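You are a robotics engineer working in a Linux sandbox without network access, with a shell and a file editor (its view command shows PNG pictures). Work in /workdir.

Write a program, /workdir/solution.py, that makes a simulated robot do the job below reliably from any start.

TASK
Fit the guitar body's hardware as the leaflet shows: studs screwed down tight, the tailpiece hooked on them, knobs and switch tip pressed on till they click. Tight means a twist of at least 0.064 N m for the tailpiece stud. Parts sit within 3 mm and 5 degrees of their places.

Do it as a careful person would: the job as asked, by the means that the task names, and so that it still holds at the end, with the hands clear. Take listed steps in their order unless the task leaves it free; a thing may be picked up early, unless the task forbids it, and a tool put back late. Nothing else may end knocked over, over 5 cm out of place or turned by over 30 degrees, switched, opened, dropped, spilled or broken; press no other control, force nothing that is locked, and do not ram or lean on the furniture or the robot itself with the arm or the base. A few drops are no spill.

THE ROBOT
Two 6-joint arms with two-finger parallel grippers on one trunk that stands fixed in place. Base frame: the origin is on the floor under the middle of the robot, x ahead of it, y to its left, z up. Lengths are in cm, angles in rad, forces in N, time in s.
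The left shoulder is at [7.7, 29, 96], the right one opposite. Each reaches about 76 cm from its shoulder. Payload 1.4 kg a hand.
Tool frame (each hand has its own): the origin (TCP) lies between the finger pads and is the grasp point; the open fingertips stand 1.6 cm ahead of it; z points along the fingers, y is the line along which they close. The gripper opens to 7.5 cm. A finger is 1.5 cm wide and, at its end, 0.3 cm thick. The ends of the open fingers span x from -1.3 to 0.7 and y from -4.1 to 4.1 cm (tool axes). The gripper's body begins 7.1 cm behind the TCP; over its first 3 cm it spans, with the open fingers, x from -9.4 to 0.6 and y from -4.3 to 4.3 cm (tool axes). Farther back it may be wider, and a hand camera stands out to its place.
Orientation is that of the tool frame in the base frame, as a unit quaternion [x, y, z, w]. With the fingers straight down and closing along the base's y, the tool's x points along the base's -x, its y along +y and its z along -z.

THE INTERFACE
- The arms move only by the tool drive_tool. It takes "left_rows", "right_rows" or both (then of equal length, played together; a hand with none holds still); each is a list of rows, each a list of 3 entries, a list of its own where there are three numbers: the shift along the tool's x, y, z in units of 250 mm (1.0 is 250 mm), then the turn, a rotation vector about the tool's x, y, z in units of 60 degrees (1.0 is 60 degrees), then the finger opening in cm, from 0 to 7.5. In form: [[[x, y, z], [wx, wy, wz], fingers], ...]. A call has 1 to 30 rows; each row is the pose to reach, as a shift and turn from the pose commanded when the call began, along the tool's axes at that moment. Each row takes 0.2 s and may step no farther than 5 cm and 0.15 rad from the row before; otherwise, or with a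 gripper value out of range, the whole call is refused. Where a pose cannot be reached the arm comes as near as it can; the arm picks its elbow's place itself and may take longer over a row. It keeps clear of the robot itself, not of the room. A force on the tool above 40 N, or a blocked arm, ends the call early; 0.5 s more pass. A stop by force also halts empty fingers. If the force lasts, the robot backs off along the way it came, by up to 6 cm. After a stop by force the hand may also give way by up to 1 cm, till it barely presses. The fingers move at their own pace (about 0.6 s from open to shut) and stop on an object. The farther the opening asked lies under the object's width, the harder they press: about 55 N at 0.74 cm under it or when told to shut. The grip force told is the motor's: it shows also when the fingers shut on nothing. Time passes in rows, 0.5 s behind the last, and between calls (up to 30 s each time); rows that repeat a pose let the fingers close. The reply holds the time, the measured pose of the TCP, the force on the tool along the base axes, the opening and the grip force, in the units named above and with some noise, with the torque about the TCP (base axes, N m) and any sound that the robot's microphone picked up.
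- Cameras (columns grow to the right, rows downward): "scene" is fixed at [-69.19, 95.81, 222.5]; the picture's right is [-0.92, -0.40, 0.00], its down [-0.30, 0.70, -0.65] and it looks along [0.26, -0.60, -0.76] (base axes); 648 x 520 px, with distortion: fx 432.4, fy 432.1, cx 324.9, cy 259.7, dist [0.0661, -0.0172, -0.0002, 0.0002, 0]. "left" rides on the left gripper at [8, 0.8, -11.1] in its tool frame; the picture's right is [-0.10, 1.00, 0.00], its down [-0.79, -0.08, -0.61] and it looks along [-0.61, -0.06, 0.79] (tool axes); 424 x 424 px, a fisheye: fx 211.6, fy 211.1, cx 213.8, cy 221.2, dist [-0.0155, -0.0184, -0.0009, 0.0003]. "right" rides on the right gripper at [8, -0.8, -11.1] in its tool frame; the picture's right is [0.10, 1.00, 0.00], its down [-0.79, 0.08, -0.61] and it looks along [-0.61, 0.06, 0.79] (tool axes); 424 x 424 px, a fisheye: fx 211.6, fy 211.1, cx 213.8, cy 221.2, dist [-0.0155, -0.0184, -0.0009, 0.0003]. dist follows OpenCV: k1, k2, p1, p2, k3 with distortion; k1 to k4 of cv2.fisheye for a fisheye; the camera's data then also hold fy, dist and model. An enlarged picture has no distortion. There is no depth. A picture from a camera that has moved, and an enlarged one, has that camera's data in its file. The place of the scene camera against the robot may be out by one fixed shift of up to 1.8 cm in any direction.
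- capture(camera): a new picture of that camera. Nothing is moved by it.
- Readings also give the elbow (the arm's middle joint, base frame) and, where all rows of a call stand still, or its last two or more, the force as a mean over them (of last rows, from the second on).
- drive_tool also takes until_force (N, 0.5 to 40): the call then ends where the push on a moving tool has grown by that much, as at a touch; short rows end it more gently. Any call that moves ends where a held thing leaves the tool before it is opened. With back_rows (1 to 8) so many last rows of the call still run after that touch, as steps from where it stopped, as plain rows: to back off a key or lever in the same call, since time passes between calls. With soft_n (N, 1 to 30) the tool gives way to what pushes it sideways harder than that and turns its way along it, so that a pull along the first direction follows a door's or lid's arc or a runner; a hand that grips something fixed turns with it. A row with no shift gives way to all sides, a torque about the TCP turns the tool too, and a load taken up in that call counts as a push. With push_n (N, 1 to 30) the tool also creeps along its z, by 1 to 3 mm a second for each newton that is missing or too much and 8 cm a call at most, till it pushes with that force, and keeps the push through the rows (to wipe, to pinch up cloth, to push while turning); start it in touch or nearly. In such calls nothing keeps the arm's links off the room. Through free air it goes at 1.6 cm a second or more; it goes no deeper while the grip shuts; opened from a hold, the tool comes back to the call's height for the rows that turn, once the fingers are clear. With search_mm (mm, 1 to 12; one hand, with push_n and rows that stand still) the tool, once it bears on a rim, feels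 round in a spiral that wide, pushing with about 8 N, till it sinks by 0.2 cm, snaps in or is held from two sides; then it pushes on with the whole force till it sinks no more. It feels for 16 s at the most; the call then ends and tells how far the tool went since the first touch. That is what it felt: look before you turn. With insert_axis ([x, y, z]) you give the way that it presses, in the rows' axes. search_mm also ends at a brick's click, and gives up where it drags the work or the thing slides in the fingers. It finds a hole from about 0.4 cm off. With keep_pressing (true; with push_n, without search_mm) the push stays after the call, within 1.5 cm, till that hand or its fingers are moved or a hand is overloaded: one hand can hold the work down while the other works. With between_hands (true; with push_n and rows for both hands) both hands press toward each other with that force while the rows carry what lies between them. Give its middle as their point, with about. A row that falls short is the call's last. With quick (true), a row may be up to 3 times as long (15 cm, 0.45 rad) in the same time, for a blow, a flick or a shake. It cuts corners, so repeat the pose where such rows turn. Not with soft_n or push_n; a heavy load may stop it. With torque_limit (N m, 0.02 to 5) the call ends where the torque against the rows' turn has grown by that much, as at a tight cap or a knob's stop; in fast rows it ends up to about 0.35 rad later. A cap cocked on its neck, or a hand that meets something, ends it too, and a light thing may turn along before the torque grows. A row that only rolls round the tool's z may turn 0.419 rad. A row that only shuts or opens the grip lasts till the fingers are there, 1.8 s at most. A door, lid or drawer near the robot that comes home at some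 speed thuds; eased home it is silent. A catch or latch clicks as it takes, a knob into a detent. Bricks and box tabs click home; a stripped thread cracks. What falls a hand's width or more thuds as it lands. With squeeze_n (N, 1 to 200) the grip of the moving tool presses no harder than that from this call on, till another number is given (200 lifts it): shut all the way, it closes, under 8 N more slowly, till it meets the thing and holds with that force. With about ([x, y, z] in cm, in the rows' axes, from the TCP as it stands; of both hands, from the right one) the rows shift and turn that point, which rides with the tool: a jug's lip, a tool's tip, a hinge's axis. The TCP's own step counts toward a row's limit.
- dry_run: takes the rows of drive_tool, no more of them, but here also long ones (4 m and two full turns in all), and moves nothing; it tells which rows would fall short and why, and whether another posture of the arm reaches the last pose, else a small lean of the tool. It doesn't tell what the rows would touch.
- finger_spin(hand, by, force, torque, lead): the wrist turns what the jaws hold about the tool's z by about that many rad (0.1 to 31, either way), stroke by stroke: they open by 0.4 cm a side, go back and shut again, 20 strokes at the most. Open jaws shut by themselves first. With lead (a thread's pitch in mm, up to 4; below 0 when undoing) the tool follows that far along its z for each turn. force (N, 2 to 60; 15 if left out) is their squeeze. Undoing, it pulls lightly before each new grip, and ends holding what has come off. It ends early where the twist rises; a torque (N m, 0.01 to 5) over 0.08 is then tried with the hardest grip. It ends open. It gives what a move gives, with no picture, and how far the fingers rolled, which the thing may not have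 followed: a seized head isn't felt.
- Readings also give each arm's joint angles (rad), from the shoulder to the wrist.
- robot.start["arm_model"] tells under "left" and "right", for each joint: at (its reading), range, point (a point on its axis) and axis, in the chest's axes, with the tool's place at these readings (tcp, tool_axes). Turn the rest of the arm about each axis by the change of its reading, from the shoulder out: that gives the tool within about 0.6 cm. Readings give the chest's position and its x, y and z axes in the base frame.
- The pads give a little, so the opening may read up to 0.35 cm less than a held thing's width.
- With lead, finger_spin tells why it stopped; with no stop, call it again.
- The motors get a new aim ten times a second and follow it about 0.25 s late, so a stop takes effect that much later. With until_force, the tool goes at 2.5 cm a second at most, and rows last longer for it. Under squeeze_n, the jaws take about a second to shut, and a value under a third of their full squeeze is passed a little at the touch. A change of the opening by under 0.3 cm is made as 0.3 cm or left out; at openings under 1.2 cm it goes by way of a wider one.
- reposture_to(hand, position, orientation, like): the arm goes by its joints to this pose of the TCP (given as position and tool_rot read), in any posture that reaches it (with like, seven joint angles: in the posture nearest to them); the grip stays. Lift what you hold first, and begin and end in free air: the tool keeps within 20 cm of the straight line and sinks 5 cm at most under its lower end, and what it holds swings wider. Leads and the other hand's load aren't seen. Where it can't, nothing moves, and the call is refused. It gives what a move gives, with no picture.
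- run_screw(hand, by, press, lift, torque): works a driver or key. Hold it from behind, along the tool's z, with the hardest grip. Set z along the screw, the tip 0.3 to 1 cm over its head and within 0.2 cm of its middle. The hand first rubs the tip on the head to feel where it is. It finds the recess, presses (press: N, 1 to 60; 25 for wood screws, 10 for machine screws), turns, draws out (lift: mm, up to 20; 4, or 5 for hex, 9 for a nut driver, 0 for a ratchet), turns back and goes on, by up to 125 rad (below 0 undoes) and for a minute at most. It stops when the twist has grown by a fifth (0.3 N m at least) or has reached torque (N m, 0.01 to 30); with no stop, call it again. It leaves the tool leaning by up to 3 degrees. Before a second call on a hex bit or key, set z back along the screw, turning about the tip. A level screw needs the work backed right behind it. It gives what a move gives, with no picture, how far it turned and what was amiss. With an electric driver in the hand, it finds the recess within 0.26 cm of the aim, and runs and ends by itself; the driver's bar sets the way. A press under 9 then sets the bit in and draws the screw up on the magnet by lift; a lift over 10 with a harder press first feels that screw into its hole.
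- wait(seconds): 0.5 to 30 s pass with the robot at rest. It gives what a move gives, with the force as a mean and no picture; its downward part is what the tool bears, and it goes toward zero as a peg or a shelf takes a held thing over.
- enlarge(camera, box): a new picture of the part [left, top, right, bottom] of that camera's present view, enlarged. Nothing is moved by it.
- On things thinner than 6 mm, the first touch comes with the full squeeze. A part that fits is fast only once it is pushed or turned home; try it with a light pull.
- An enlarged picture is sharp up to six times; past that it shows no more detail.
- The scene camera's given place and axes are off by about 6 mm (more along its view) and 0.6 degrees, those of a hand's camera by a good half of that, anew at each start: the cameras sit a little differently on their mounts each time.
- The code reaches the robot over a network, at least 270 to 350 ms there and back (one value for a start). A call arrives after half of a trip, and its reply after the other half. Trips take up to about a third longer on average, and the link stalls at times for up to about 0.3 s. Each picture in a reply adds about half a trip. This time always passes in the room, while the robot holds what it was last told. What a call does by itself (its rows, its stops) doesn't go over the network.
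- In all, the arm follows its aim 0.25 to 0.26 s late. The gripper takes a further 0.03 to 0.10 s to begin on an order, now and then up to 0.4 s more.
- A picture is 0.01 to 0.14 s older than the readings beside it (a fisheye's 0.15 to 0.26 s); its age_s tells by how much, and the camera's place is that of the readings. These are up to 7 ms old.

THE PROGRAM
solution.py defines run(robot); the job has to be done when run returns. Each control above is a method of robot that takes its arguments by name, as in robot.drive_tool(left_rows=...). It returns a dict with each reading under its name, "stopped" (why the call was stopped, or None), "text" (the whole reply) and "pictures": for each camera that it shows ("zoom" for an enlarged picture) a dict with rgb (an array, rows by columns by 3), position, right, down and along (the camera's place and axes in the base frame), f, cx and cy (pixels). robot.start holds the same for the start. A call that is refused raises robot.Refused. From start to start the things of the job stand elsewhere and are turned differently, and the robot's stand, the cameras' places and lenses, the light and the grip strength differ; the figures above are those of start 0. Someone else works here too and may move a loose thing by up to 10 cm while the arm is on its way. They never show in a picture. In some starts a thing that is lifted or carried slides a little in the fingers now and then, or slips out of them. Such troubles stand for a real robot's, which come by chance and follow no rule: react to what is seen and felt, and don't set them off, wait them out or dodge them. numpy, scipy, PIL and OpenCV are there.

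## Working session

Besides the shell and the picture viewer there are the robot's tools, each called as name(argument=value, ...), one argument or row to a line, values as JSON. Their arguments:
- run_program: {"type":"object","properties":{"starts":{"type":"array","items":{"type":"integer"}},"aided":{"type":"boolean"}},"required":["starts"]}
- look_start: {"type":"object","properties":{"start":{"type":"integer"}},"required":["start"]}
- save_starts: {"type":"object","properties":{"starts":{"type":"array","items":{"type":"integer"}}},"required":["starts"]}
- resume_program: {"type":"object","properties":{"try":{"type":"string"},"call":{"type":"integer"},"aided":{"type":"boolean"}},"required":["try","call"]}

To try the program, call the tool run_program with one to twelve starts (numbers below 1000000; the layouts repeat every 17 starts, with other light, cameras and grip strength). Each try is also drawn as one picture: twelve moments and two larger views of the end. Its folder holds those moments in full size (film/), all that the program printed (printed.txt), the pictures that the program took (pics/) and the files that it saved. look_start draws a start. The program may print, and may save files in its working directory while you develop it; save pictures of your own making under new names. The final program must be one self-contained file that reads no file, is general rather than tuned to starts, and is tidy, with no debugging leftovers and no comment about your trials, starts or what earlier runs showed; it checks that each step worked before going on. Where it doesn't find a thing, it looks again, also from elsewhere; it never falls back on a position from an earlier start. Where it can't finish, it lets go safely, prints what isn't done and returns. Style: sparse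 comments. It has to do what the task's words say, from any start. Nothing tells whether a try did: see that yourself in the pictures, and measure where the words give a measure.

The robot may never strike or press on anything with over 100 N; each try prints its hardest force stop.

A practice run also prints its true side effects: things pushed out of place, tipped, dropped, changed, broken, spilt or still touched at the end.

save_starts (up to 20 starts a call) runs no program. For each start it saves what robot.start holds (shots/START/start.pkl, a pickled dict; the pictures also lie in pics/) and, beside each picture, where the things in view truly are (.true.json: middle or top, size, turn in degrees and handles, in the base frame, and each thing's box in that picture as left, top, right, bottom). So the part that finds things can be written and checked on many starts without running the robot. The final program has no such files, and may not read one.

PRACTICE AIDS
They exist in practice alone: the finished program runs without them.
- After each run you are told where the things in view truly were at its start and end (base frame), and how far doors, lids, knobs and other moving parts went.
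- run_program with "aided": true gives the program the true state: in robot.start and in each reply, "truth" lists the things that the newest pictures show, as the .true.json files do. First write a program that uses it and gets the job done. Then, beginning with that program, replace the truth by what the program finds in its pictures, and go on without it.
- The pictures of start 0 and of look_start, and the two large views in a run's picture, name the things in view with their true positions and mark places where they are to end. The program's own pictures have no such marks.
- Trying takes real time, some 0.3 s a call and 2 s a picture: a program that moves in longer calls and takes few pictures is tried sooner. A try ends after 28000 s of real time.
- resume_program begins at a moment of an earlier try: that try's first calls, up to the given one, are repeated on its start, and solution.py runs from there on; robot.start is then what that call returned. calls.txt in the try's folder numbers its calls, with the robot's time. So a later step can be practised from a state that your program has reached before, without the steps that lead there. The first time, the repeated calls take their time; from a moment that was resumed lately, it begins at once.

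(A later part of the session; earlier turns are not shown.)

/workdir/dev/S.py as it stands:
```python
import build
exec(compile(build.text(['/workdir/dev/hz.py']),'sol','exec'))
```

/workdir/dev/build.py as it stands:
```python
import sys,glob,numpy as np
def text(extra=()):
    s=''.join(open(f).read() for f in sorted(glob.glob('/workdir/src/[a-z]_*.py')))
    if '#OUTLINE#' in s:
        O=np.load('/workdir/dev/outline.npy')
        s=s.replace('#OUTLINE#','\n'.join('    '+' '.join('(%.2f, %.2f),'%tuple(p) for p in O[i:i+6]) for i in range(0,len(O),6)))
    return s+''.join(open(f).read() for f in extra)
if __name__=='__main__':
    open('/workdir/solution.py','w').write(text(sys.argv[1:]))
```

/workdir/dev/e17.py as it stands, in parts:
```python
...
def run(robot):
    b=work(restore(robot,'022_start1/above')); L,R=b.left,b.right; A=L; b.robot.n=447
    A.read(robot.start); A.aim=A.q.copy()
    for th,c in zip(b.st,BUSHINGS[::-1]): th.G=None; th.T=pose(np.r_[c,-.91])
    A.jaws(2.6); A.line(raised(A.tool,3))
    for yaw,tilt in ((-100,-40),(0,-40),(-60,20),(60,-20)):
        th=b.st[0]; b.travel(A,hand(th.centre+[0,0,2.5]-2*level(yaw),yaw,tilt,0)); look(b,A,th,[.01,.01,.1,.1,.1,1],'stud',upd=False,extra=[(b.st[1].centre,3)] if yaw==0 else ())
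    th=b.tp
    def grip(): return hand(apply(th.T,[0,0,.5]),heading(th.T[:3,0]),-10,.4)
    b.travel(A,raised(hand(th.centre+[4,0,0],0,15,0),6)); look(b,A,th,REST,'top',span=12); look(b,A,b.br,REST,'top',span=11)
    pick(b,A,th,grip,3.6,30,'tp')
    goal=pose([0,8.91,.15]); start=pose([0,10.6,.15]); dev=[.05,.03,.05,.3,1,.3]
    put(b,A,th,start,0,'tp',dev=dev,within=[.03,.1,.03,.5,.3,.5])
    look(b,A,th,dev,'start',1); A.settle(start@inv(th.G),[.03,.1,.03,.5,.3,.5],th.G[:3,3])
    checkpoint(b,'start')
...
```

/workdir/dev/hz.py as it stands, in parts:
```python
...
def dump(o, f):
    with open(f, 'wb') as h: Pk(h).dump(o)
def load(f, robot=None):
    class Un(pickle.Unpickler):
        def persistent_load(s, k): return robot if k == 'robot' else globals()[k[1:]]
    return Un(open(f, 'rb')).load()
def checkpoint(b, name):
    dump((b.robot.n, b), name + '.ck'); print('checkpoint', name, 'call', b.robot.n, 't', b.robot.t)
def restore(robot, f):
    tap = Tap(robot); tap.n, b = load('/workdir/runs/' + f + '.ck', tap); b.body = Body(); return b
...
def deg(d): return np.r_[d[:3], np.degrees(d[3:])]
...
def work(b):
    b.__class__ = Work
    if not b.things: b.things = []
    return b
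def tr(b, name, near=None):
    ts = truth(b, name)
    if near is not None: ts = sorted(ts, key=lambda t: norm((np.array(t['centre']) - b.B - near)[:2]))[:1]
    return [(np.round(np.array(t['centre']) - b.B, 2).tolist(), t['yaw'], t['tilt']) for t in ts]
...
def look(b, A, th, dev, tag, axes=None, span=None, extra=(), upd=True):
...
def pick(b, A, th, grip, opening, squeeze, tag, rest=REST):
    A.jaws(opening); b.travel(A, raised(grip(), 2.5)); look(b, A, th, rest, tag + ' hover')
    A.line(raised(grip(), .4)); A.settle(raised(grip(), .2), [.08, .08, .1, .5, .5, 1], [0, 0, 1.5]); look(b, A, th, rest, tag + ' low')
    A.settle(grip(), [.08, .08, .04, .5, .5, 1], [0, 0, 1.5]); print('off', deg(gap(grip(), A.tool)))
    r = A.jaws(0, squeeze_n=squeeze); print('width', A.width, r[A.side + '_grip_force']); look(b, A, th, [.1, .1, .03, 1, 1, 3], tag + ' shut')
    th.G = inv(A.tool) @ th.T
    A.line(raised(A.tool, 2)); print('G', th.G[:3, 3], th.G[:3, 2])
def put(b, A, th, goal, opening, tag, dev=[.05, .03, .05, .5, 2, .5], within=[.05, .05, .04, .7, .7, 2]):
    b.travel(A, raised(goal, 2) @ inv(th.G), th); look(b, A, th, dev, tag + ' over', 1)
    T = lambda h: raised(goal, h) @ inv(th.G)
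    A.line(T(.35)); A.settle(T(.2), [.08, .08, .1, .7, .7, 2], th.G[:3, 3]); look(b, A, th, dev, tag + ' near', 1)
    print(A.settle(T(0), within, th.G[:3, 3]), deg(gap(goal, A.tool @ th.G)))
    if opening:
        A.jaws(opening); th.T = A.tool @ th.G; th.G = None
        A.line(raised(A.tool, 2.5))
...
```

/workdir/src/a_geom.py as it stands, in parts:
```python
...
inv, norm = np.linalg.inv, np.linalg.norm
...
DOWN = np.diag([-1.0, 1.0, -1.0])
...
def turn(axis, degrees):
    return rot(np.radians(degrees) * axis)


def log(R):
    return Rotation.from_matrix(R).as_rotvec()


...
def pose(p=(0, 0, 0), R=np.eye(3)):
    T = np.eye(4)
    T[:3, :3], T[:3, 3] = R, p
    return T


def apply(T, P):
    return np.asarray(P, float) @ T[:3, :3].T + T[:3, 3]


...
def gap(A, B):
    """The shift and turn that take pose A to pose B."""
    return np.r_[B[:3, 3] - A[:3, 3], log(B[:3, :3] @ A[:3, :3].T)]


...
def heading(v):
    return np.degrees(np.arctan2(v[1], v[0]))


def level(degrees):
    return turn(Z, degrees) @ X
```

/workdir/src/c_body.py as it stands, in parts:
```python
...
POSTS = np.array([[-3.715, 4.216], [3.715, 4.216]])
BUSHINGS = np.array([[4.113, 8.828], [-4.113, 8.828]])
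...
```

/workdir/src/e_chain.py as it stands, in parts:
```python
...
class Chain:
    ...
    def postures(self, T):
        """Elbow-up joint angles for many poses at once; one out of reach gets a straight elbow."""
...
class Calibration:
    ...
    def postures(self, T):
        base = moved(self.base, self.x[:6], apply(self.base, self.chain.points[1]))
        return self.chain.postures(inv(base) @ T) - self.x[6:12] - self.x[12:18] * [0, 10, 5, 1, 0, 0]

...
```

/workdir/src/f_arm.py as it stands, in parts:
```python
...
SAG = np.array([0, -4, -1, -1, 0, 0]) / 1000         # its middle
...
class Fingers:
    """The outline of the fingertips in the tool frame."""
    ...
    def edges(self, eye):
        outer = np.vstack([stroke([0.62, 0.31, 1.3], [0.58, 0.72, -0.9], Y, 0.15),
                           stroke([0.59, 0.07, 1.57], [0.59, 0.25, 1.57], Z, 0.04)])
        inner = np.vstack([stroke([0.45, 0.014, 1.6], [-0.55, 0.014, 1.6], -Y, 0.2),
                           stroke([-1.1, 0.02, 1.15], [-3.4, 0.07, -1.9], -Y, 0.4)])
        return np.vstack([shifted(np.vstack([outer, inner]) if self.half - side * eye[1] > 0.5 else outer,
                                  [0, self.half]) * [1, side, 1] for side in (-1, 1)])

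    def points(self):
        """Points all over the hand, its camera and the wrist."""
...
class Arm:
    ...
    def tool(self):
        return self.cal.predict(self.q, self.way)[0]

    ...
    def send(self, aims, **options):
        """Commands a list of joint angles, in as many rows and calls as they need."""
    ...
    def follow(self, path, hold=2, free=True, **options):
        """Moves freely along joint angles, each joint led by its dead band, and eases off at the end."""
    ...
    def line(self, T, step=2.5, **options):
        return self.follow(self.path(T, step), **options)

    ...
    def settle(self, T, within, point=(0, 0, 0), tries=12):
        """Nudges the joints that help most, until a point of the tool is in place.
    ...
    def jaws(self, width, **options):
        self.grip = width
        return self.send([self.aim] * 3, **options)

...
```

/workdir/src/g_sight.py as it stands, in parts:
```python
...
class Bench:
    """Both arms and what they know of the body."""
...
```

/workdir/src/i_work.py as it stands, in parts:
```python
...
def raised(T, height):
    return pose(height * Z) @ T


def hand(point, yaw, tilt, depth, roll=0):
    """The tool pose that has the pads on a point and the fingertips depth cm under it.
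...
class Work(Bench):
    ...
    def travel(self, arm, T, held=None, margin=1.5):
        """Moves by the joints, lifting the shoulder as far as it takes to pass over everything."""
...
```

View /workdir/runs/023_start1/show0.png

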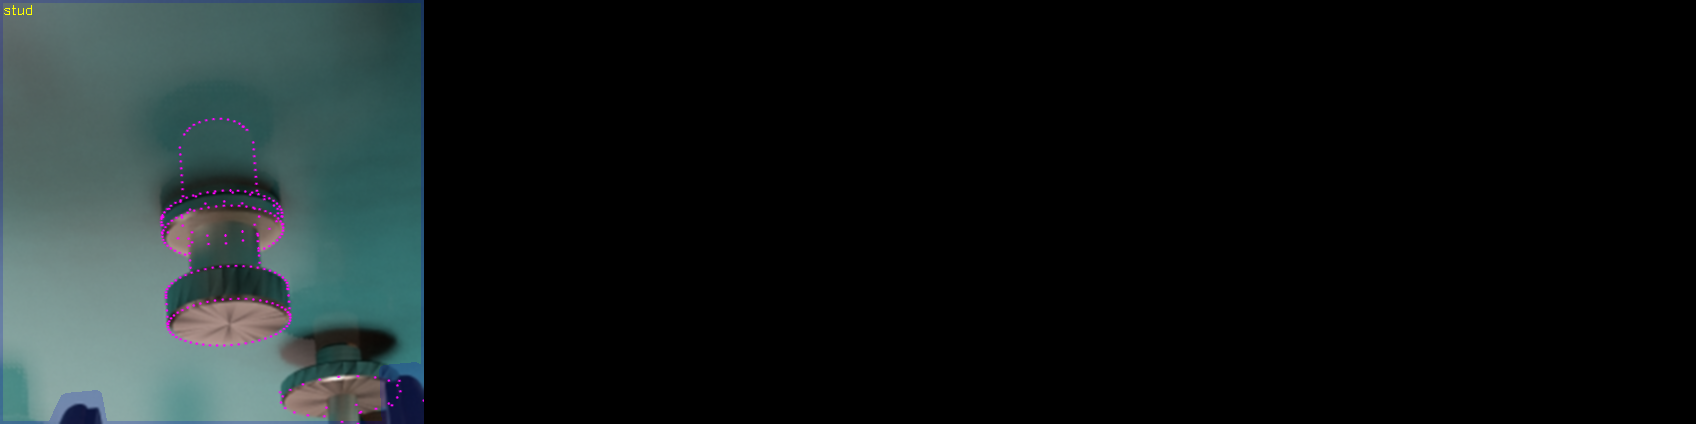

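```bash
cd /workdir; cat > dev/e18.py <<'E'
import re
@guarded
def run(robot):
    b=work(Bench(robot)); out=[]
    for A,s in ((b.left,1),(b.right,-1)):
        T0=A.chain.tool(A.q)
        for y in (5,30,44) if s>0 else (-20,):
          for yaw,tilt in ((0,-45),(0,-20),(0,0),(0,25),(80,0),(-80,0),(180,0)):
            for z in (75.5,80,85,92):
                Rm=turn(Z,yaw+(-40 if y==5 else 0))@turn(Y,tilt)@DOWN
                xs=np.linspace(36,9,28); Ts=[pose([x,y,z],Rm) for x in xs]
                room=A.chain.room(A.chain.postures(np.array(Ts)))
                if room[0]<0: continue
                rows=[[list(D[:3,3]/25),list(log(D[:3,:3])*3/np.pi),7.5] for D in [inv(T0)@T for T in Ts]]
                try: r=robot.dry_run(**{A.side+'_rows':rows})
                except robot.Refused as e: print(e); continue
                out.append((A.side,y,yaw,tilt,z,Ts,room,r['text']))
    dump(out,'dry.pkl'); print(out[0][-1]); print(out[5][-1])
E
python3 dev/build.py dev/hz.py dev/e18.py
```

```text
(no output)
```

run_program(
  starts=[1],
  aided=true,
)

```text
start 1: the program ran to its end; ended at 28 s after 89 calls; force stops 0; side effects: none; picture: runs/024_start1/film.png
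truly, at the start (base frame, cm): soapbar pickup middle [63.1, -24.6, 75.1], turned 21.0 degrees; soapbar pickup middle [50.7, -27.2, 75.1], turned 137.0 degrees; tailpiece middle [41.5, 24.1, 77.0], turned -90.0 degrees; bridge middle [41.5, 29.5, 76.9], turned -90.0 degrees; tailpiece stud middle [26.8, 34.4, 74.6], turned -17.0 degrees; tailpiece stud middle [54.8, 18.3, 74.6], turned 78.0 degrees; control knob middle [20.1, -29.7, 75.8], turned -39.0 degrees; control knob middle [30.0, -36.2, 75.4], turned 64.0 degrees; control knob middle [41.1, -28.6, 74.8], turned -173.0 degrees; switch tip middle [40.4, -22.8, 74.4], turned 96.0 degrees; knob board middle [23.4, -29.4, 74.8], turned -89.0 degrees; guitar body middle [34.5, -2.0, 77.3], turned -90.0 degrees; parts board middle [35.0, 27.0, 75.1], turned -90.0 degrees; leaflet middle [69.3, 4.1, 87.3], turned -94.0 degrees
truly, at the end (base frame, cm): soapbar pickup middle [63.1, -24.6, 75.1], turned 21.0 degrees; soapbar pickup middle [50.7, -27.2, 75.1], turned 137.0 degrees; tailpiece middle [41.5, 24.1, 77.0], turned -90.0 degrees; bridge middle [41.5, 29.5, 76.9], turned -90.0 degrees; tailpiece stud middle [26.8, 34.4, 74.6], turned -17.0 degrees; tailpiece stud middle [54.8, 18.3, 74.6], turned 78.0 degrees; control knob middle [20.1, -29.7, 75.8], turned -39.0 degrees; control knob middle [30.0, -36.2, 75.4], turned 64.0 degrees; control knob middle [41.1, -28.6, 74.8], turned -173.0 degrees; switch tip middle [40.4, -22.8, 74.4], turned 96.0 degrees; knob board middle [23.4, -29.4, 74.8], turned -89.0 degrees; guitar body middle [34.5, -2.0, 77.3], turned -90.0 degrees; parts board middle [35.0, 27.0, 75.1], turned -90.0 degrees; leaflet middle [69.3, 4.1, 87.3], turned -94.0 degrees
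left hand would fall short: row 10, 11, 12, 13, 14, 15, 16, 17, 18, 19, 20, 21, 22, 23, 24, 25, 26, 27, 28 (row 10: the arm would meet the robot's body; short by 0.7 cm and 0.0 rad; no clear posture reaches the last pose from here)
left hand would fall short: row 15, 16, 17, 18, 19, 20, 21, 22, 23, 24, 25, 26, 27, 28 (row 15: the arm would meet the robot's body; short by 0.5 cm and 0.0 rad; no clear posture reaches the last pose from here)
```

```bash
cd /workdir/dev; cat > t2.py <<'E'
from S import *
import re
out=load('../runs/024_start1/dry.pkl'); P=Fingers(7.5).points(); data=[]
for side,y,yaw,tilt,z,Ts,room,t in out:
    m=re.search(r'\(row (\d+): ([^;]*);(.*?cm)',t)
    if not m: k=None; why='ok'
    else: k=int(m[1])-1; why=m[2][-12:]+m[3][-7:]
    if k is None: print(side[0],y,yaw,tilt,z,'ok'); continue
    T=Ts[k]; cam=apply(T,[8,0,-11.1]); W=apply(T,[-4.4,0,-16.6]); Q=apply(T,P)
    print(side[0],y,yaw,tilt,z,'x',T[0,3],why,'room %.2f'%room[k],'cam',np.round(cam[[0,2]],1),'W',np.round(W[[0,2]],1),'minx %.1f'%Q[:,0].min())
E
python3 t2.py
```

```text
l 5 0 -45 75.5 x 27.0 robot's body 0.7 cm room 0.34 cam [16.7 77.7] W [20.4 90.3] minx 12.1
l 5 0 -45 80 x 28.0 robot's body 0.6 cm room 0.39 cam [17.7 82.2] W [21.4 94.8] minx 13.1
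l 5 0 -45 85 x 20.0 robot's body 0.7 cm room 0.34 cam [ 9.7 87.2] W [13.4 99.8] minx 5.1
l 5 0 -45 92 ok
l 5 0 -20 75.5 x 26.0 robot's body 1.0 cm room 0.74 cam [17.3 83.2] W [24.8 92.6] minx 13.2
l 5 0 -20 80 x 22.0 robot's body 0.5 cm room 0.69 cam [13.3 87.7] W [20.8 97.1] minx 9.2
l 5 0 -20 85 x 19.0 robot's body 1.0 cm room 0.73 cam [10.3 92.7] W [ 17.8 102.1] minx 6.2
l 5 0 -20 92 ok
l 5 0 0 75.5 x 20.0 robot's body 1.0 cm room 0.66 cam [13.9 86.6] W [23.4 92.1] minx 10.3
l 5 0 0 80 x 20.0 robot's body 1.0 cm room 0.64 cam [13.9 91.1] W [23.4 96.6] minx 10.3
l 5 0 0 85 x 19.0 robot's body 0.7 cm room 0.62 cam [12.9 96.1] W [ 22.4 101.6] minx 9.3
l 5 0 0 92 ok
l 5 80 0 75.5 x 20.0 robot's body 0.9 cm room 0.46 cam [13.9 86.6] W [23.4 92.1] minx 10.3
l 5 80 0 80 x 20.0 robot's body 0.9 cm room 0.46 cam [13.9 91.1] W [23.4 96.6] minx 10.3
l 5 80 0 85 x 19.0 robot's body 0.7 cm room 0.43 cam [12.9 96.1] W [ 22.4 101.6] minx 9.3
l 5 80 0 92 ok
l 5 -80 0 75.5 x 26.0 robot's body 0.5 cm room 0.64 cam [30.  86.6] W [23.8 92.1] minx 16.5
l 5 -80 0 80 x 26.0 robot's body 0.4 cm room 0.62 cam [30.  91.1] W [23.8 96.6] minx 16.5
l 5 -80 0 85 x 21.0 robot's body 0.5 cm room 0.63 cam [25.  96.1] W [ 18.8 101.6] minx 11.5
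l 5 -80 0 92 ok
l 30 0 -45 75.5 x 31.0 robot's body 0.9 cm room 0.03 cam [17.5 77.7] W [22.4 90.3] minx 13.7
l 30 0 -45 80 x 32.0 robot's body 0.4 cm room 0.10 cam [18.5 82.2] W [23.4 94.8] minx 14.7
l 30 0 -45 85 x 25.0 robot's body 1.1 cm room 0.05 cam [11.5 87.2] W [16.4 99.8] minx 7.7
l 30 0 -45 92 x 28.0 robot's body 0.8 cm room 0.35 cam [14.5 94.2] W [ 19.4 106.8] minx 10.7
l 30 0 -20 75.5 x 29.0 robot's body 1.3 cm room 0.36 cam [17.7 83.2] W [27.5 92.6] minx 14.3
l 30 0 -20 80 x 23.0 robot's body 1.2 cm room 0.20 cam [11.7 87.7] W [21.5 97.1] minx 8.3
l 30 0 -20 85 x 25.0 robot's body 1.0 cm room 0.40 cam [13.7 92.7] W [ 23.5 102.1] minx 10.3
l 30 0 -20 92 x 24.0 robot's body 0.9 cm room 0.61 cam [12.7 99.7] W [ 22.5 109.1] minx 9.3
l 30 0 0 75.5 x 20.0 robot's body 0.6 cm room 0.33 cam [12.  86.6] W [24.4 92.1] minx 9.5
l 30 0 0 80 x 21.0 robot's body 0.7 cm room 0.43 cam [13.  91.1] W [25.4 96.6] minx 10.5
l 30 0 0 85 x 22.0 robot's body 0.8 cm room 0.58 cam [14.  96.1] W [ 26.4 101.6] minx 11.5
l 30 0 0 92 x 19.0 robot's body 0.4 cm room 0.39 cam [ 11.  103.1] W [ 23.4 108.6] minx 8.5
l 30 0 25 75.5 x 14.0 robot's body 1.2 cm room 0.47 cam [11.4 88.9] W [25.  88.7] minx 10.1
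l 30 0 25 80 x 17.0 robot's body 0.5 cm room 0.62 cam [14.4 93.4] W [28.  93.2] minx 13.1
l 30 0 25 85 x 17.0 robot's body 0.8 cm room 0.51 cam [14.4 98.4] W [28.  98.2] minx 13.1
l 30 80 0 75.5 x 22.0 robot's body 0.6 cm room 0.29 cam [20.6 86.6] W [22.8 92.1] minx 16.5
l 30 80 0 80 x 22.0 robot's body 0.6 cm room 0.36 cam [20.6 91.1] W [22.8 96.6] minx 16.5
l 30 80 0 85 x 20.0 robot's body 0.9 cm room 0.41 cam [18.6 96.1] W [ 20.8 101.6] minx 14.5
l 30 80 0 92 x 18.0 robot's body 0.8 cm room 0.31 cam [ 16.6 103.1] W [ 18.8 108.6] minx 12.5
l 30 -80 0 75.5 x 22.0 robot's body 0.8 cm room 0.29 cam [20.6 86.6] W [22.8 92.1] minx 16.5
l 30 -80 0 80 x 22.0 robot's body 0.8 cm room 0.36 cam [20.6 91.1] W [22.8 96.6] minx 16.5
l 30 -80 0 85 x 20.0 robot's body 0.9 cm room 0.41 cam [18.6 96.1] W [ 20.8 101.6] minx 14.5
l 30 -80 0 92 x 18.0 robot's body 0.6 cm room 0.31 cam [ 16.6 103.1] W [ 18.8 108.6] minx 12.5
l 44 0 -45 75.5 x 23.0 robot's body 1.1 cm room 0.10 cam [ 9.5 77.7] W [14.4 90.3] minx 5.7
l 44 0 -45 80 x 22.0 robot's body 0.5 cm room 0.14 cam [ 8.5 82.2] W [13.4 94.8] minx 4.7
l 44 0 -45 85 x 17.0 robot's body 1.0 cm room 0.29 cam [ 3.5 87.2] W [ 8.4 99.8] minx -0.3
l 44 0 -45 92 x 9.0 he shoulder) 0.4 cm room -0.03 cam [-4.5 94.2] W [  0.4 106.8] minx -8.3
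l 44 0 -20 75.5 x 19.0 robot's body 0.7 cm room 0.26 cam [ 7.7 83.2] W [17.5 92.6] minx 4.3
l 44 0 -20 80 x 18.0 robot's body 1.1 cm room 0.31 cam [ 6.7 87.7] W [16.5 97.1] minx 3.3
l 44 0 -20 85 x 17.0 robot's body 0.4 cm room 0.42 cam [ 5.7 92.7] W [ 15.5 102.1] minx 2.3
l 44 0 -20 92 ok
l 44 0 0 75.5 x 16.0 robot's body 1.1 cm room 0.40 cam [ 8.  86.6] W [20.4 92.1] minx 5.5
l 44 0 0 80 x 16.0 robot's body 1.1 cm room 0.46 cam [ 8.  91.1] W [20.4 96.6] minx 5.5
l 44 0 0 85 x 16.0 robot's body 1.1 cm room 0.57 cam [ 8.  96.1] W [ 20.4 101.6] minx 5.5
l 44 0 0 92 ok
l 44 0 25 75.5 x 14.0 robot's body 1.2 cm room 0.65 cam [11.4 88.9] W [25.  88.7] minx 10.1
l 44 0 25 80 x 17.0 robot's body 0.4 cm room 0.73 cam [14.4 93.4] W [28.  93.2] minx 13.1
l 44 0 25 85 x 17.0 robot's body 0.8 cm room 0.53 cam [14.4 98.4] W [28.  98.2] minx 13.1
l 44 80 0 75.5 x 16.0 robot's body 0.4 cm room 0.45 cam [14.6 86.6] W [16.8 92.1] minx 10.5
l 44 80 0 80 x 12.0 robot's body 0.9 cm room 0.44 cam [10.6 91.1] W [12.8 96.6] minx 6.5
l 44 80 0 85 x 13.0 robot's body 1.1 cm room 0.56 cam [11.6 96.1] W [ 13.8 101.6] minx 7.5
l 44 80 0 92 ok
l 44 -80 0 75.5 x 22.0 robot's body 0.6 cm room 0.14 cam [20.6 86.6] W [22.8 92.1] minx 16.5
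l 44 -80 0 80 x 22.0 robot's body 0.6 cm room 0.14 cam [20.6 91.1] W [22.8 96.6] minx 16.5
l 44 -80 0 85 x 20.0 robot's body 0.8 cm room 0.08 cam [18.6 96.1] W [ 20.8 101.6] minx 14.5
l 44 -80 0 92 x 17.0 he shoulder) 0.6 cm room -0.02 cam [ 15.6 103.1] W [ 17.8 108.6] minx 11.5
r -20 0 -45 75.5 x 31.0 robot's body 0.9 cm room 0.15 cam [17.5 77.7] W [22.4 90.3] minx 13.7
r -20 0 -45 80 x 32.0 robot's body 0.4 cm room 0.22 cam [18.5 82.2] W [23.4 94.8] minx 14.7
r -20 0 -45 85 x 25.0 robot's body 1.0 cm room 0.17 cam [11.5 87.2] W [16.4 99.8] minx 7.7
r -20 0 -45 92 x 15.0 robot's body 0.6 cm room 0.30 cam [ 1.5 94.2] W [  6.4 106.8] minx -2.3
r -20 0 -20 75.5 x 29.0 robot's body 1.2 cm room 0.45 cam [17.7 83.2] W [27.5 92.6] minx 14.3
r -20 0 -20 80 x 22.0 robot's body 0.9 cm room 0.29 cam [10.7 87.7] W [20.5 97.1] minx 7.3
r -20 0 -20 85 x 17.0 robot's body 0.4 cm room 0.33 cam [ 5.7 92.7] W [ 15.5 102.1] minx 2.3
r -20 0 -20 92 x 13.0 robot's body 0.6 cm room 0.36 cam [ 1.7 99.7] W [ 11.5 109.1] minx -1.7
r -20 0 0 75.5 x 19.0 robot's body 0.6 cm room 0.40 cam [11.  86.6] W [23.4 92.1] minx 8.5
r -20 0 0 80 x 16.0 robot's body 1.1 cm room 0.36 cam [ 8.  91.1] W [20.4 96.6] minx 5.5
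r -20 0 0 85 x 16.0 robot's body 1.1 cm room 0.48 cam [ 8.  96.1] W [ 20.4 101.6] minx 5.5
r -20 0 0 92 x 11.0 robot's body 1.0 cm room 0.31 cam [  3.  103.1] W [ 15.4 108.6] minx 0.5
r -20 0 25 75.5 x 15.0 robot's body 0.4 cm room 0.61 cam [12.4 88.9] W [26.  88.7] minx 11.1
r -20 0 25 80 x 17.0 robot's body 0.5 cm room 0.70 cam [14.4 93.4] W [28.  93.2] minx 13.1
r -20 0 25 85 x 17.0 robot's body 0.7 cm room 0.52 cam [14.4 98.4] W [28.  98.2] minx 13.1
r -20 80 0 75.5 x 22.0 robot's body 0.8 cm room 0.48 cam [20.6 86.6] W [22.8 92.1] minx 16.5
r -20 80 0 80 x 22.0 robot's body 0.8 cm room 0.54 cam [20.6 91.1] W [22.8 96.6] minx 16.5
r -20 80 0 85 x 20.0 robot's body 0.9 cm room 0.58 cam [18.6 96.1] W [ 20.8 101.6] minx 14.5
r -20 80 0 92 x 11.0 robot's body 0.8 cm room 0.35 cam [  9.6 103.1] W [ 11.8 108.6] minx 5.5
r -20 -80 0 75.5 x 22.0 robot's body 0.8 cm room 0.31 cam [20.6 86.6] W [22.8 92.1] minx 16.5
r -20 -80 0 80 x 22.0 robot's body 0.6 cm room 0.34 cam [20.6 91.1] W [22.8 96.6] minx 16.5
r -20 -80 0 85 x 20.0 robot's body 0.9 cm room 0.30 cam [18.6 96.1] W [ 20.8 101.6] minx 14.5
r -20 -80 0 92 x 16.0 robot's body 1.2 cm room 0.18 cam [ 14.6 103.1] W [ 16.8 108.6] minx 10.5
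```

```bash
cd /workdir/dev; cat > t2.py <<'E'
from S import *
import re
from scipy.optimize import minimize
out=load('../runs/024_start1/dry.pkl'); P=Fingers(7.5).points(); data=[]; oks=[]
for side,y,yaw,tilt,z,Ts,room,t in out:
    m=re.search(r'\(row (\d+): ([^;]*); short by ([\d.]+) cm',t)
    if not m or 'body' not in m[2]: oks.append(apply(Ts[-2],P)); continue
    T=Ts[int(m[1])-1].copy(); T[0,3]+=float(m[3])*.5; data.append(((side[0],y,yaw,tilt,z),apply(T,P)))
D=np.array([d[1] for d in data])
def dist(Q,p):
    xf,yh,z0,z1,rb,zb,xm,rm=p
    x,y,z=Q[...,0],abs(Q[...,1]),Q[...,2]
    def sd(*a):
        a=np.array(a); return np.where(a.max(0)>0,norm(np.maximum(a,0),axis=0),a.max(0))
    return np.array([sd(x-xf,y-yh,z0-z,z-z1).min(-1),sd(np.hypot(x-6,y-30)-rb,z0-z,z-zb).min(-1),sd(np.hypot(x-xm,y)-rm,z0-z).min(-1)])
def cost(p):
    d=dist(D,p).min(0)-1.5; return np.sum(np.log(1+(d/np.where(d>0,.5,1))**2))+np.sum(np.minimum(dist(np.array(oks),p).min(0)-1.5,0)**2)*.2
r=minimize(cost,[15,38,81,85,5,100,4,5],method='Powell'); print(r.x,r.fun)
d=dist(D,r.x); print(np.round(np.sort(d.min(0)),1))
for k in np.argsort(-d.min(0))[:8]: print(data[k][0],d[:,k])
E
python3 t2.py
```

```text
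[ 15.246  40.615  79.512  84.435   3.827 102.3   -22.056   5.   ] 49.125695979603805
[-1.8 -1.6 -0.9 -0.5 -0.4 -0.4 -0.  -0.   0.1  0.3  0.5  0.6  0.6  0.7  0.7  0.7  0.7  0.7  0.8  0.8  0.8  0.8  0.9  0.9  0.9  0.9  0.9  1.   1.   1.   1.   1.   1.
  1.   1.   1.   1.   1.   1.   1.1  1.1  1.1  1.1  1.2  1.2  1.3  1.3  1.4  1.4  1.4  1.4  1.4  1.5  1.5  1.5  1.5  1.5  1.5  1.8  1.8  1.9  1.9  1.9  1.9  1.9  1.9
  1.9  2.   2.   2.   2.1  2.3  2.4  2.6  2.8  2.9  3.   3.   3.1]
('l', 30, 80, 0, 92) [ 5.865  3.062 36.378]
('l', 30, -80, 0, 92) [ 5.865  2.962 36.582]
('l', 5, -80, 0, 80) [ 2.962 23.003 33.795]
('r', -20, -80, 0, 92) [ 5.865  2.876 30.822]
('r', -20, 0, 0, 92) [ 5.865  2.826 23.946]
('r', -20, 0, -20, 80) [ 2.568  3.885 29.603]
('l', 44, -80, 0, 80) [ 2.363  9.25  47.799]
('l', 44, -80, 0, 75.5) [ 2.294  9.25  47.799]
```

```bash
cd /workdir; sed -i 's/((-100,-40),(0,-40),(-60,20),(60,-20))/((-100,-40),(-60,20),(50,-10))/; s/if yaw==0 else/if yaw==50 else/' dev/e17.py; python3 dev/build.py dev/hz.py dev/e17.py
```

```text
(no output)
```

resume_program(
  try="022_start1",
  call=447,
  aided=true,
)

```text
start 1: the program ran to its end; ended at 1203 s after 129 calls; force stops 0; side effects: none; picture: runs/025_start1/film.png
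truly, at the start (base frame, cm): soapbar pickup middle [63.1, -24.6, 75.1], turned 21.0 degrees; soapbar pickup middle [50.7, -27.2, 75.1], turned 137.0 degrees; tailpiece middle [41.5, 24.1, 77.0], turned -90.0 degrees; bridge middle [41.5, 29.5, 76.9], turned -90.0 degrees; tailpiece stud middle [26.8, 34.4, 74.6], turned -17.0 degrees; tailpiece stud middle [54.8, 18.3, 74.6], turned 78.0 degrees; control knob middle [20.1, -29.7, 75.8], turned -39.0 degrees; control knob middle [30.0, -36.2, 75.4], turned 64.0 degrees; control knob middle [41.1, -28.6, 74.8], turned -173.0 degrees; switch tip middle [40.4, -22.8, 74.4], turned 96.0 degrees; knob board middle [23.4, -29.4, 74.8], turned -89.0 degrees; guitar body middle [34.5, -2.0, 77.3], turned -90.0 degrees; parts board middle [35.0, 27.0, 75.1], turned -90.0 degrees; leaflet middle [69.3, 4.1, 87.3], turned -94.0 degrees
truly, at the end (base frame, cm): soapbar pickup middle [63.1, -24.6, 75.1], turned 21.0 degrees; soapbar pickup middle [34.5, -11.2, 78.3], turned 91.0 degrees; tailpiece middle [34.5, 7.9, 79.1], turned -89.0 degrees; bridge middle [34.7, 0.0, 79.0], turned 89.0 degrees; tailpiece stud middle [30.4, 6.8, 78.6], turned 145.0 degrees; tailpiece stud middle [38.6, 6.8, 78.6], turned 96.0 degrees; control knob middle [20.1, -29.7, 75.8], turned -39.0 degrees; control knob middle [30.0, -36.2, 75.4], turned 64.0 degrees; control knob middle [41.1, -28.6, 74.8], turned -173.0 degrees; guitar body middle [34.5, -2.0, 77.3], turned -90.0 degrees; knob board middle [23.4, -29.4, 74.8], turned -89.0 degrees; parts board middle [35.0, 27.0, 75.1], turned -90.0 degrees; leaflet middle [69.3, 4.1, 87.3], turned -94.0 degrees; bass ukulele neck middle [24.0, -69.5, 75.4], turned -90.0 degrees
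.   ] h 0.1
checkpoint start call 508 t 1101.6
10.2 [ 0.06   1.485 -0.063  0.131  0.199  0.328] [-3.   3.8  0. ]
9.8 [ 0.089  1.309 -0.084  0.657 -0.208  0.566] [-4.2  4.5  0.3]
9.4 [ 0.068  1.214 -0.05   0.823  0.223  0.896] [-5.   4.5  1.6]
9 [0.04  1.207 0.005 1.763 0.631 0.896] [-3.1  5.2  1.9]
8.7 [0.032 1.187 0.005 2.284 0.604 0.982] [-2.6  7.3  2.6]
8.4 [0.058 1.128 0.017 2.776 0.455 1.26 ] [-2.8  7.1  2.1]
in sight True 0.65 [-0.02  -0.239  0.022 -0.329 -0.026 -0.126] | fit 0.6 [ 0.001  0.005 -0.003  0.017 -0.111  0.139] | at [ 0.078 10.293  0.143] z [ 0.007 -0.054  0.999] h 1.5
free sight True 0.55 [ 0.048  0.132  0.007  0.108 -0.066  0.198] | fit 0.29 [-0.08   0.063 -0.092 -0.493 -0.426  1.357] | at [0.006 9.425 0.06 ] z [-0.013 -0.006  1.   ] h 1.2
[([0.0, 9.85, 0.7], -89.0, 0)]
checkpoint tp call 521 t 1119.3
br hover sight True 0.97 [-0.052 -0.048 -0.001  0.016 -0.07  -0.196] | fit 0.57 [ 0.069 -0.111 -0.001 -0.621 -0.388 -0.177] | at [ 7.104 31.446 -2.079] z [-0.006  0.024  1.   ] h -0.2
br low sight True 0.95 [ 0.035  0.071  0.008 -0.046 -0.15  -0.006] | fit 0.55 [-0.027  0.002  0.056  0.002  0.032 -0.159] | at [ 7.076 31.448 -2.023] z [-0.005  0.024  1.   ] h -0.4
off [ 0.008  0.021 -0.038  0.081 -0.2   -0.01 ]
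width 1.31 29.6
br shut sight True 0.96 [ 0.039  0.047  0.025 -0.046 -0.15  -0.013] | fit 0.58 [-0.042 -0.02   0.048  2.861  0.412 -0.104] | at [ 7.03  31.457 -1.975] z [ 0.002 -0.026  1.   ] h -0.5
G [0.26  0.028 1.718] [-0.179 -0.026 -0.984]
br over sight True 0.54 [ 0.121  0.141  0.027 -0.029  0.167  0.2  ] | fit 0.62 [ 0.005 -0.     0.004  0.244  0.086  0.004] | at [-0.459  4.016  3.659] z [ 0.006 -0.008  1.   ] h -0.6
br near sight True 0.55 [-0.134 -0.106  0.043  0.053 -0.003 -0.181] | fit 0.61 [-0.009  0.002  0.011 -0.152 -0.126 -0.004] | at [0.136 4.318 1.982] z [-0.003  0.002  1.   ] h 0.1
False [ 0.047  0.014 -0.009 -0.255  0.428  0.093]
checkpoint brabove call 567 t 1189.3
1.6 [ 0.22  -0.026  1.763 -0.03  -0.229  0.095] [ 1.9 -0.1  1.4]
1.4 [ 0.215 -0.099  1.715 -0.189 -0.297  0.095] [ 2.7 -0.4  2.2]
1.1 [ 0.223 -0.112  1.658 -0.214 -0.33   0.028] [-1.9  1.7  4.6]
0.8 [ 0.195 -0.122  1.626 -0.171 -0.316  0.035] [0.5 0.8 6.2]
0.6 [ 0.181 -0.108  1.615 -0.167 -0.311  0.04 ] [0.5 0.  8.1]
free sight True 0.49 [-0.026 -0.044 -0.04   0.009  0.113 -0.139] | fit 0.16 [-0.152 -0.222  0.187 -0.255 -0.83  -0.188] | at [0.248 3.657 1.53 ] z [-0.027  0.016  0.999] h -0.2
[([0.2, 1.95, 0.6], 89.0, 150)]
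checkpoint br call 576 t 1202.1
```

```bash
cd /workdir; head -c 2700 runs/025_start1/printed.txt | sed 's/sight True//'
```

```text
stud  0.51 [ 0.014  0.045  0.039  0.025 -0.055  0.07 ] | fit 0.58 [ 0.011 -0.007  0.04   0.029 -0.024 -0.001] | at [-4.101  8.822 -0.87 ] z [-0.    -0.001  1.   ] h -0.0
stud  0.61 [-0.043  0.037  0.055 -0.28  -0.075 -0.018] | fit 0.7 [-0.004  0.002  0.011 -0.037  0.005  0.   ] | at [-4.117  8.829 -0.899] z [0.    0.001 1.   ] h 0.0
stud  0.6 [ 0.023  0.069 -0.012  0.153 -0.102 -0.088] | fit 0.52 [-0.003  0.008  0.003  0.014 -0.04   0.   ] | at [-4.115  8.837 -0.907] z [-0.001 -0.     1.   ] h 0.0
top  0.75 [-0.042 -0.022  0.012 -0.08   0.181 -0.074] | fit 0.59 [ 0.025  0.112  0.03  -0.221 -0.305 -0.092] | at [ 7.029 26.159 -2.07 ] z [-0.005  0.004  1.   ] h -0.1
top  0.76 [ 0.015 -0.034 -0.015 -0.044  0.043 -0.05 ] | fit 0.72 [ 0.032  0.121  0.021 -0.748  0.046 -0.065] | at [ 7.031 31.563 -2.079] z [0.001 0.013 1.   ] h -0.1
tp hover  0.76 [-0.056  0.006  0.035  0.103 -0.011 -0.241] | fit 0.63 [ 0.033 -0.024  0.01   0.237 -0.104  0.303] | at [ 7.063 26.138 -2.06 ] z [-0.007 -0.     1.   ] h 0.2
tp low  0.81 [ 0.043  0.012  0.03   0.014 -0.061 -0.017] | fit 0.61 [ 0.015 -0.015 -0.023 -0.095  0.013  0.045] | at [ 7.078 26.121 -2.083] z [-0.007  0.001  1.   ] h 0.3
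off [-0.018 -0.002 -0.029 -0.241  0.002  0.018]
width 1.63 29.8
tp shut  0.86 [-0.025  0.008  0.081  0.074 -0.07  -0.04 ] | fit 0.59 [ 0.041 -0.025 -0.022 -0.195 -0.028 -0.192] | at [ 7.119 26.094 -2.105] z [-0.007  0.005  1.   ] h 0.1
G [ 0.224 -0.013  1.844] [-0.166  0.001 -0.986]
tp over  0.61 [ 0.096  0.105 -0.011  0.035  0.067  0.26 ] | fit 0.56 [-0.002  0.001  0.013 -0.015 -0.076 -0.177] | at [-0.149 10.355  2.21 ] z [-0.003  0.001  1.   ] h -0.6
tp near  0.67 [-0.049 -0.072  0.051 -0.062  0.01  -0.337] | fit 0.6 [ 0.02  -0.015 -0.021 -0.033 -0.402 -0.159] | at [ 0.101 10.65   0.266] z [-0.007  0.     1.   ] h -0.6
False [-0.034  0.075 -0.033 -0.04  -0.081  0.151]
start  0.66 [-0.055  0.031 -0.045  0.127  0.042  0.043] | fit 0.61 [ 0.002 -0.006 -0.003 -0.09  -0.026 -0.024] | at [ 0.025 10.633  0.161] z [-0.002  0.004  1.   ] h 0.1
checkpoint start call 508 t 1101.6
10.2 [ 0.06   1.485 -0.063  0.131  0.199  0.328] [-3.   3.8  0. ]
9.8 [ 0.089  1.309 -0.084  0.657 -0.208  0.566] [-4.2  4.5  0.3]
9.4 [ 0.068  1.214 -0.05   0.823  0.223  0.896] [-5.   4.5  1.6]
9 [0.04  1.207 0.005 1.763 0.631 0.896] [-3.1  5.2  1.9]
8.7 [0.032 1.187 0.005 2.284 0.604 0.982] [-2.6  7.3  2.6]
8.4 [0.058 1.128 0.017 2.776 0.455 1.26 ] [-2.8  7.1  2.1]
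in  0.65 [-0.02  -0.239  0.022 -0.329 -0.026 -0.126] | fit 0.6 [ 0.001  0.005 -0.003  0.017 -0.111  0.139] | at [ 0.078 10.293  0.143] z [ 0.00
```

View /workdir/runs/025_start1/show0.png

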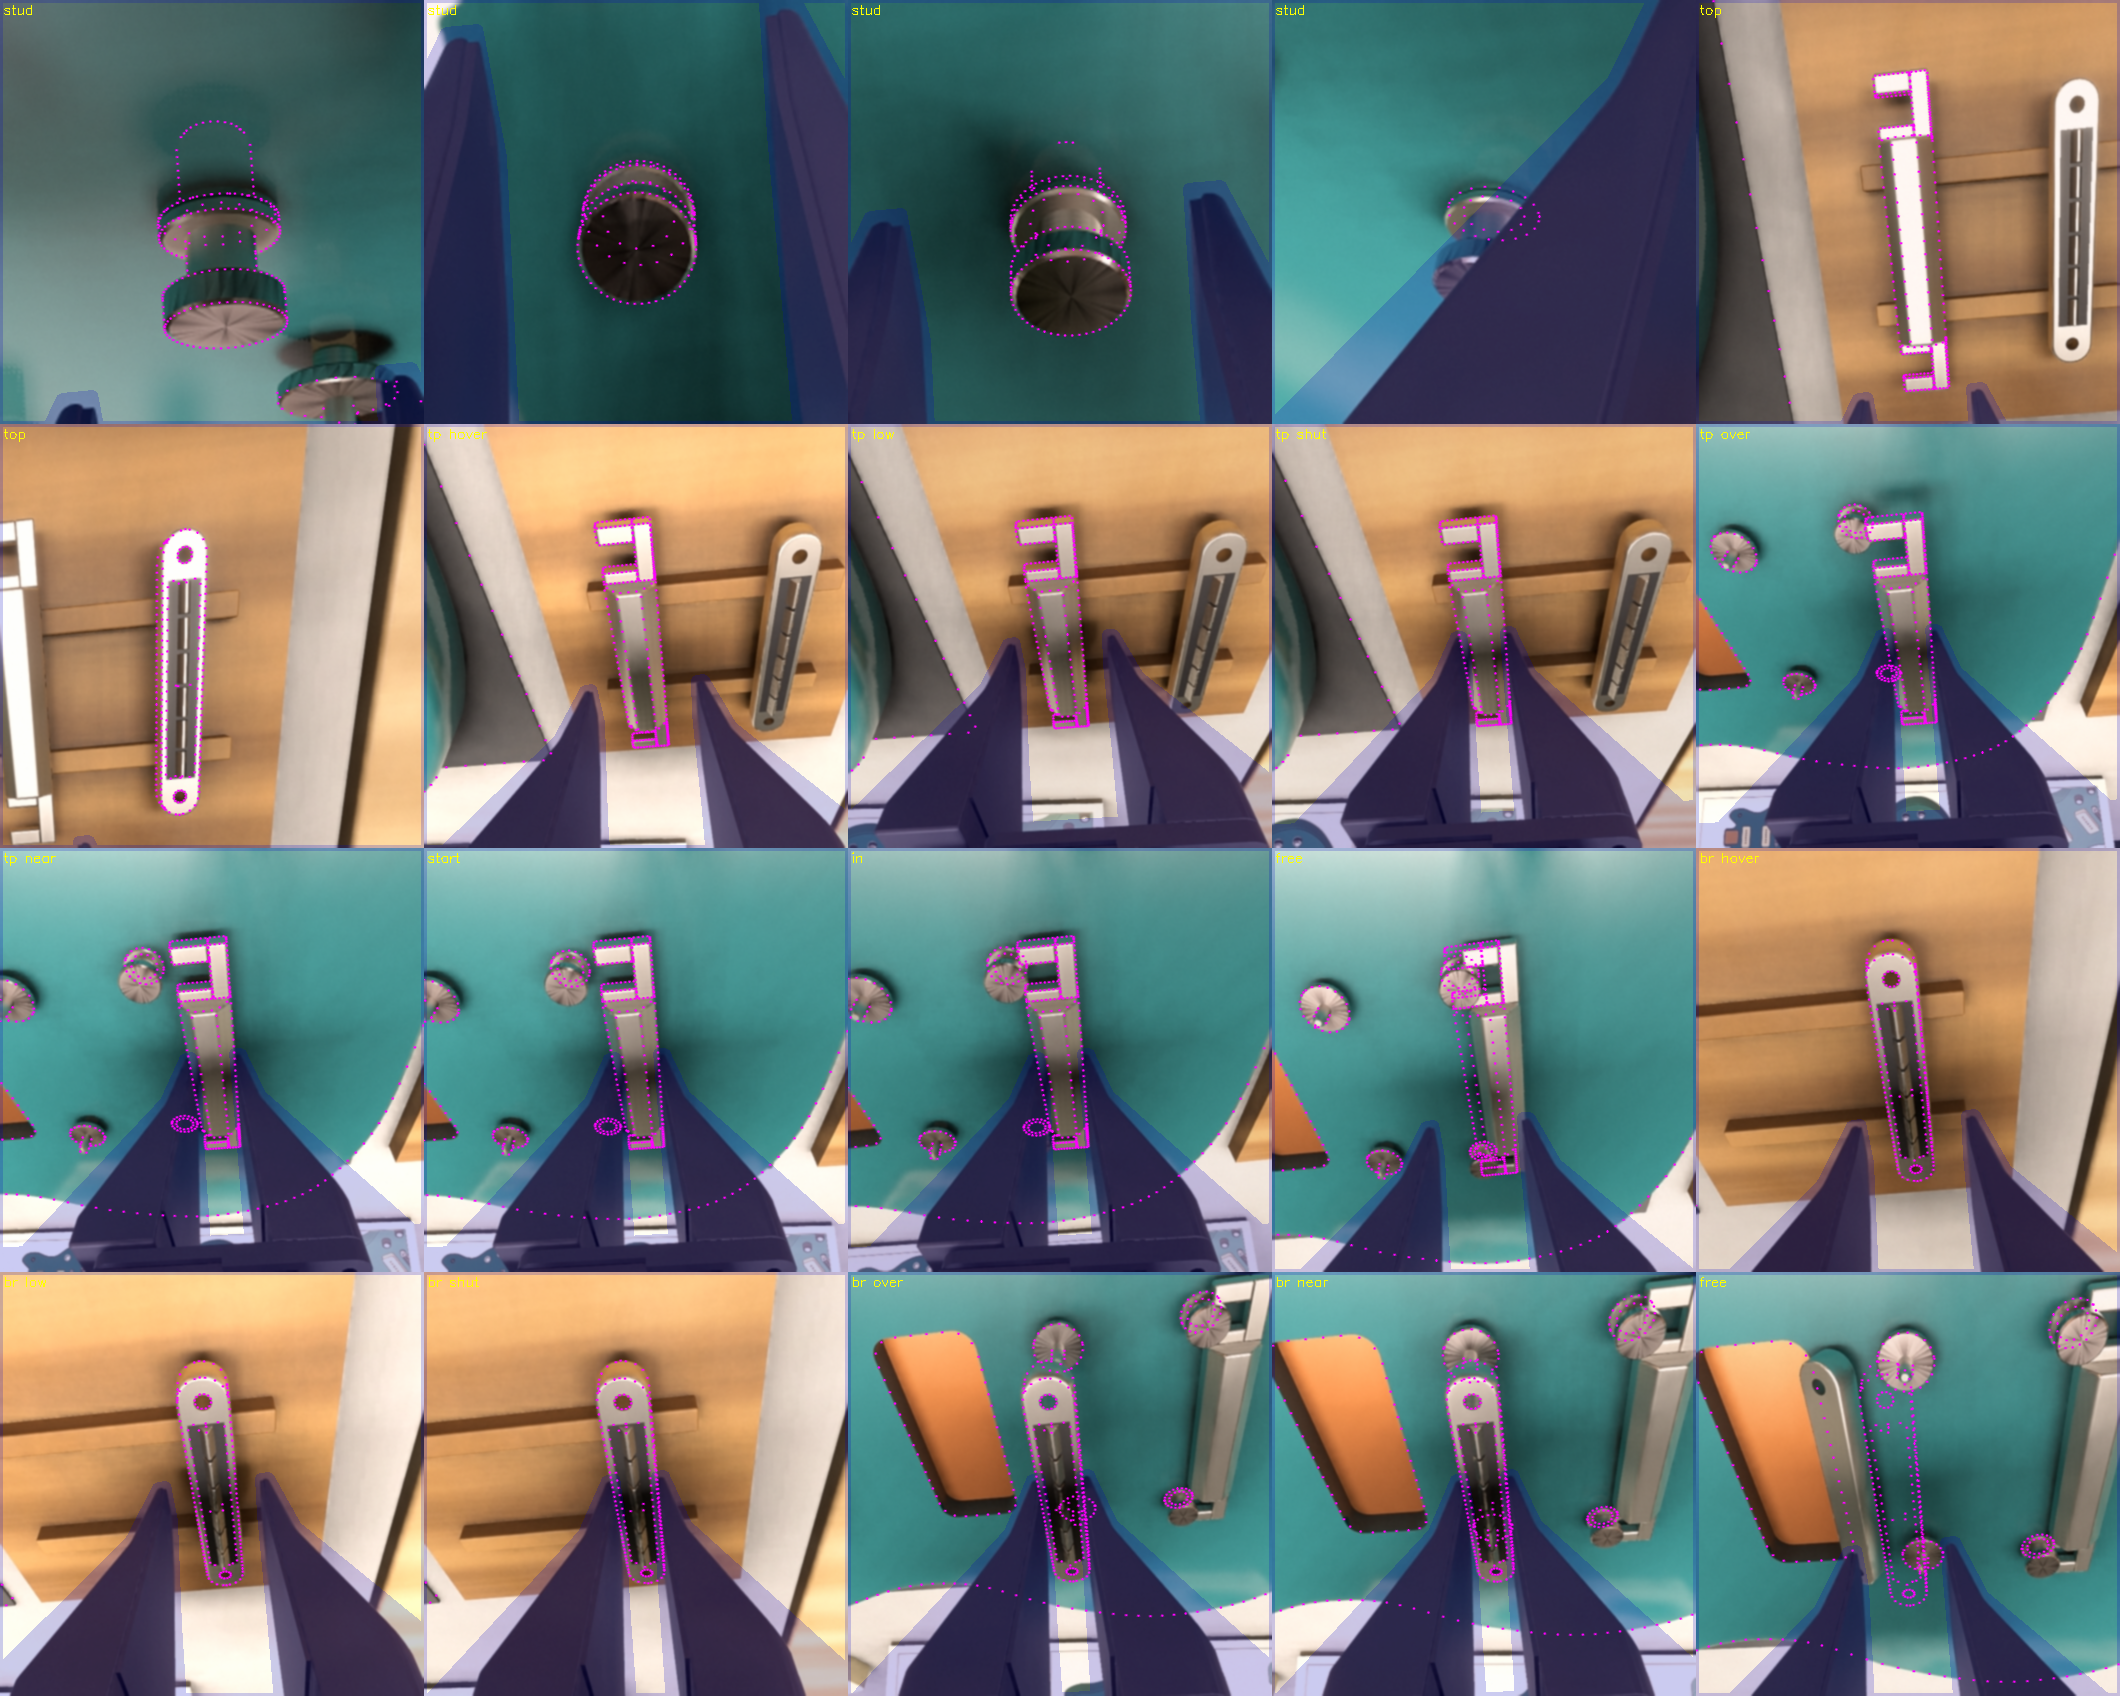

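```bash
cd /workdir; cat > dev/e19.py <<'E'
@guarded
def run(robot):
    b=work(restore(robot,'025_start1/start')); L,R=b.left,b.right; A=L; th=b.tp
    goal=pose([0,8.91,0]); dev=[.05,.03,.05,.3,1,.3]; E=A.edges.copy()
    for y in (10.5,10.0,9.6):
        print(A.settle(pose([0,y,.02])@inv(th.G),[.04,.15,.04,1,.4,.5],th.G[:3,3],6),y,deg(gap(goal,A.tool@th.G)),A.force,b.robot.n)
        look(b,A,th,dev,'y',1,extra=[(np.r_[BUSHINGS[1],.6],3)])
    for y in (9,8.5,8):
        A.line(pose([0,y,.02])@inv(th.G),free=False); print(y,deg(gap(goal,A.tool@th.G)),A.force)
    look(b,A,th,dev,'in',1,extra=[(np.r_[BUSHINGS[1],.6],3)]); A.edges=E
    A.follow([A.q],free=False); A.aim0=A.aim; A.send([A.q+SAG]*2)
    A.jaws(3); th.T=A.tool@th.G; th.G=None; A.line(raised(A.tool,2.5)); look(b,A,th,[.1,.1,.1,1,1,1],'free'); print(tr(b,'tailpiece',th.centre))
    for yaw,tilt,k in ((-90,-48,1),(-60,-45,0)):
        P=np.r_[BUSHINGS[k],.6]; b.travel(A,hand(P+[0,0,2]-1.5*level(yaw),yaw,tilt,0)); look(b,A,th,[.1,.1,.1,1,1,1],'side',extra=[(P,3)],upd=False)
    checkpoint(b,'tp')
    th=b.br
    def grip(): return hand(apply(th.T,[0,0,.5]),heading(th.T[:3,0]),-10,.45)
    pick(b,A,th,grip,3.2,30,'br')
    goal=pose([0,POSTS[0,1],1.8])
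    put(b,A,th,goal,0,'br',dev=dev,within=[.03,.03,.05,.7,.5,.3])
    checkpoint(b,'brabove')
    for z in (1.55,1.3):
        print(A.settle(pose([0,POSTS[0,1],z])@inv(th.G),[.04,.04,.08,1,.7,.4],th.G[:3,3],8),z,deg(gap(pose([0,POSTS[0,1],0]),A.tool@th.G)),A.force,b.robot.n)
    for z in (.9,.6):
        A.line(pose([0,POSTS[0,1],z])@inv(th.G),free=False); print(z,deg(gap(pose([0,POSTS[0,1],0]),A.tool@th.G)),A.force)
    A.send([A.q+SAG]*2); A.jaws(2.6); th.T=A.tool@th.G; th.G=None; A.line(raised(A.tool,2.5)); look(b,A,th,[.1,.1,.2,1,1,1],'free'); print(tr(b,'bridge',th.centre))
    checkpoint(b,'br')
E
python3 dev/build.py dev/hz.py dev/e19.py
```

```text
(no output)
```

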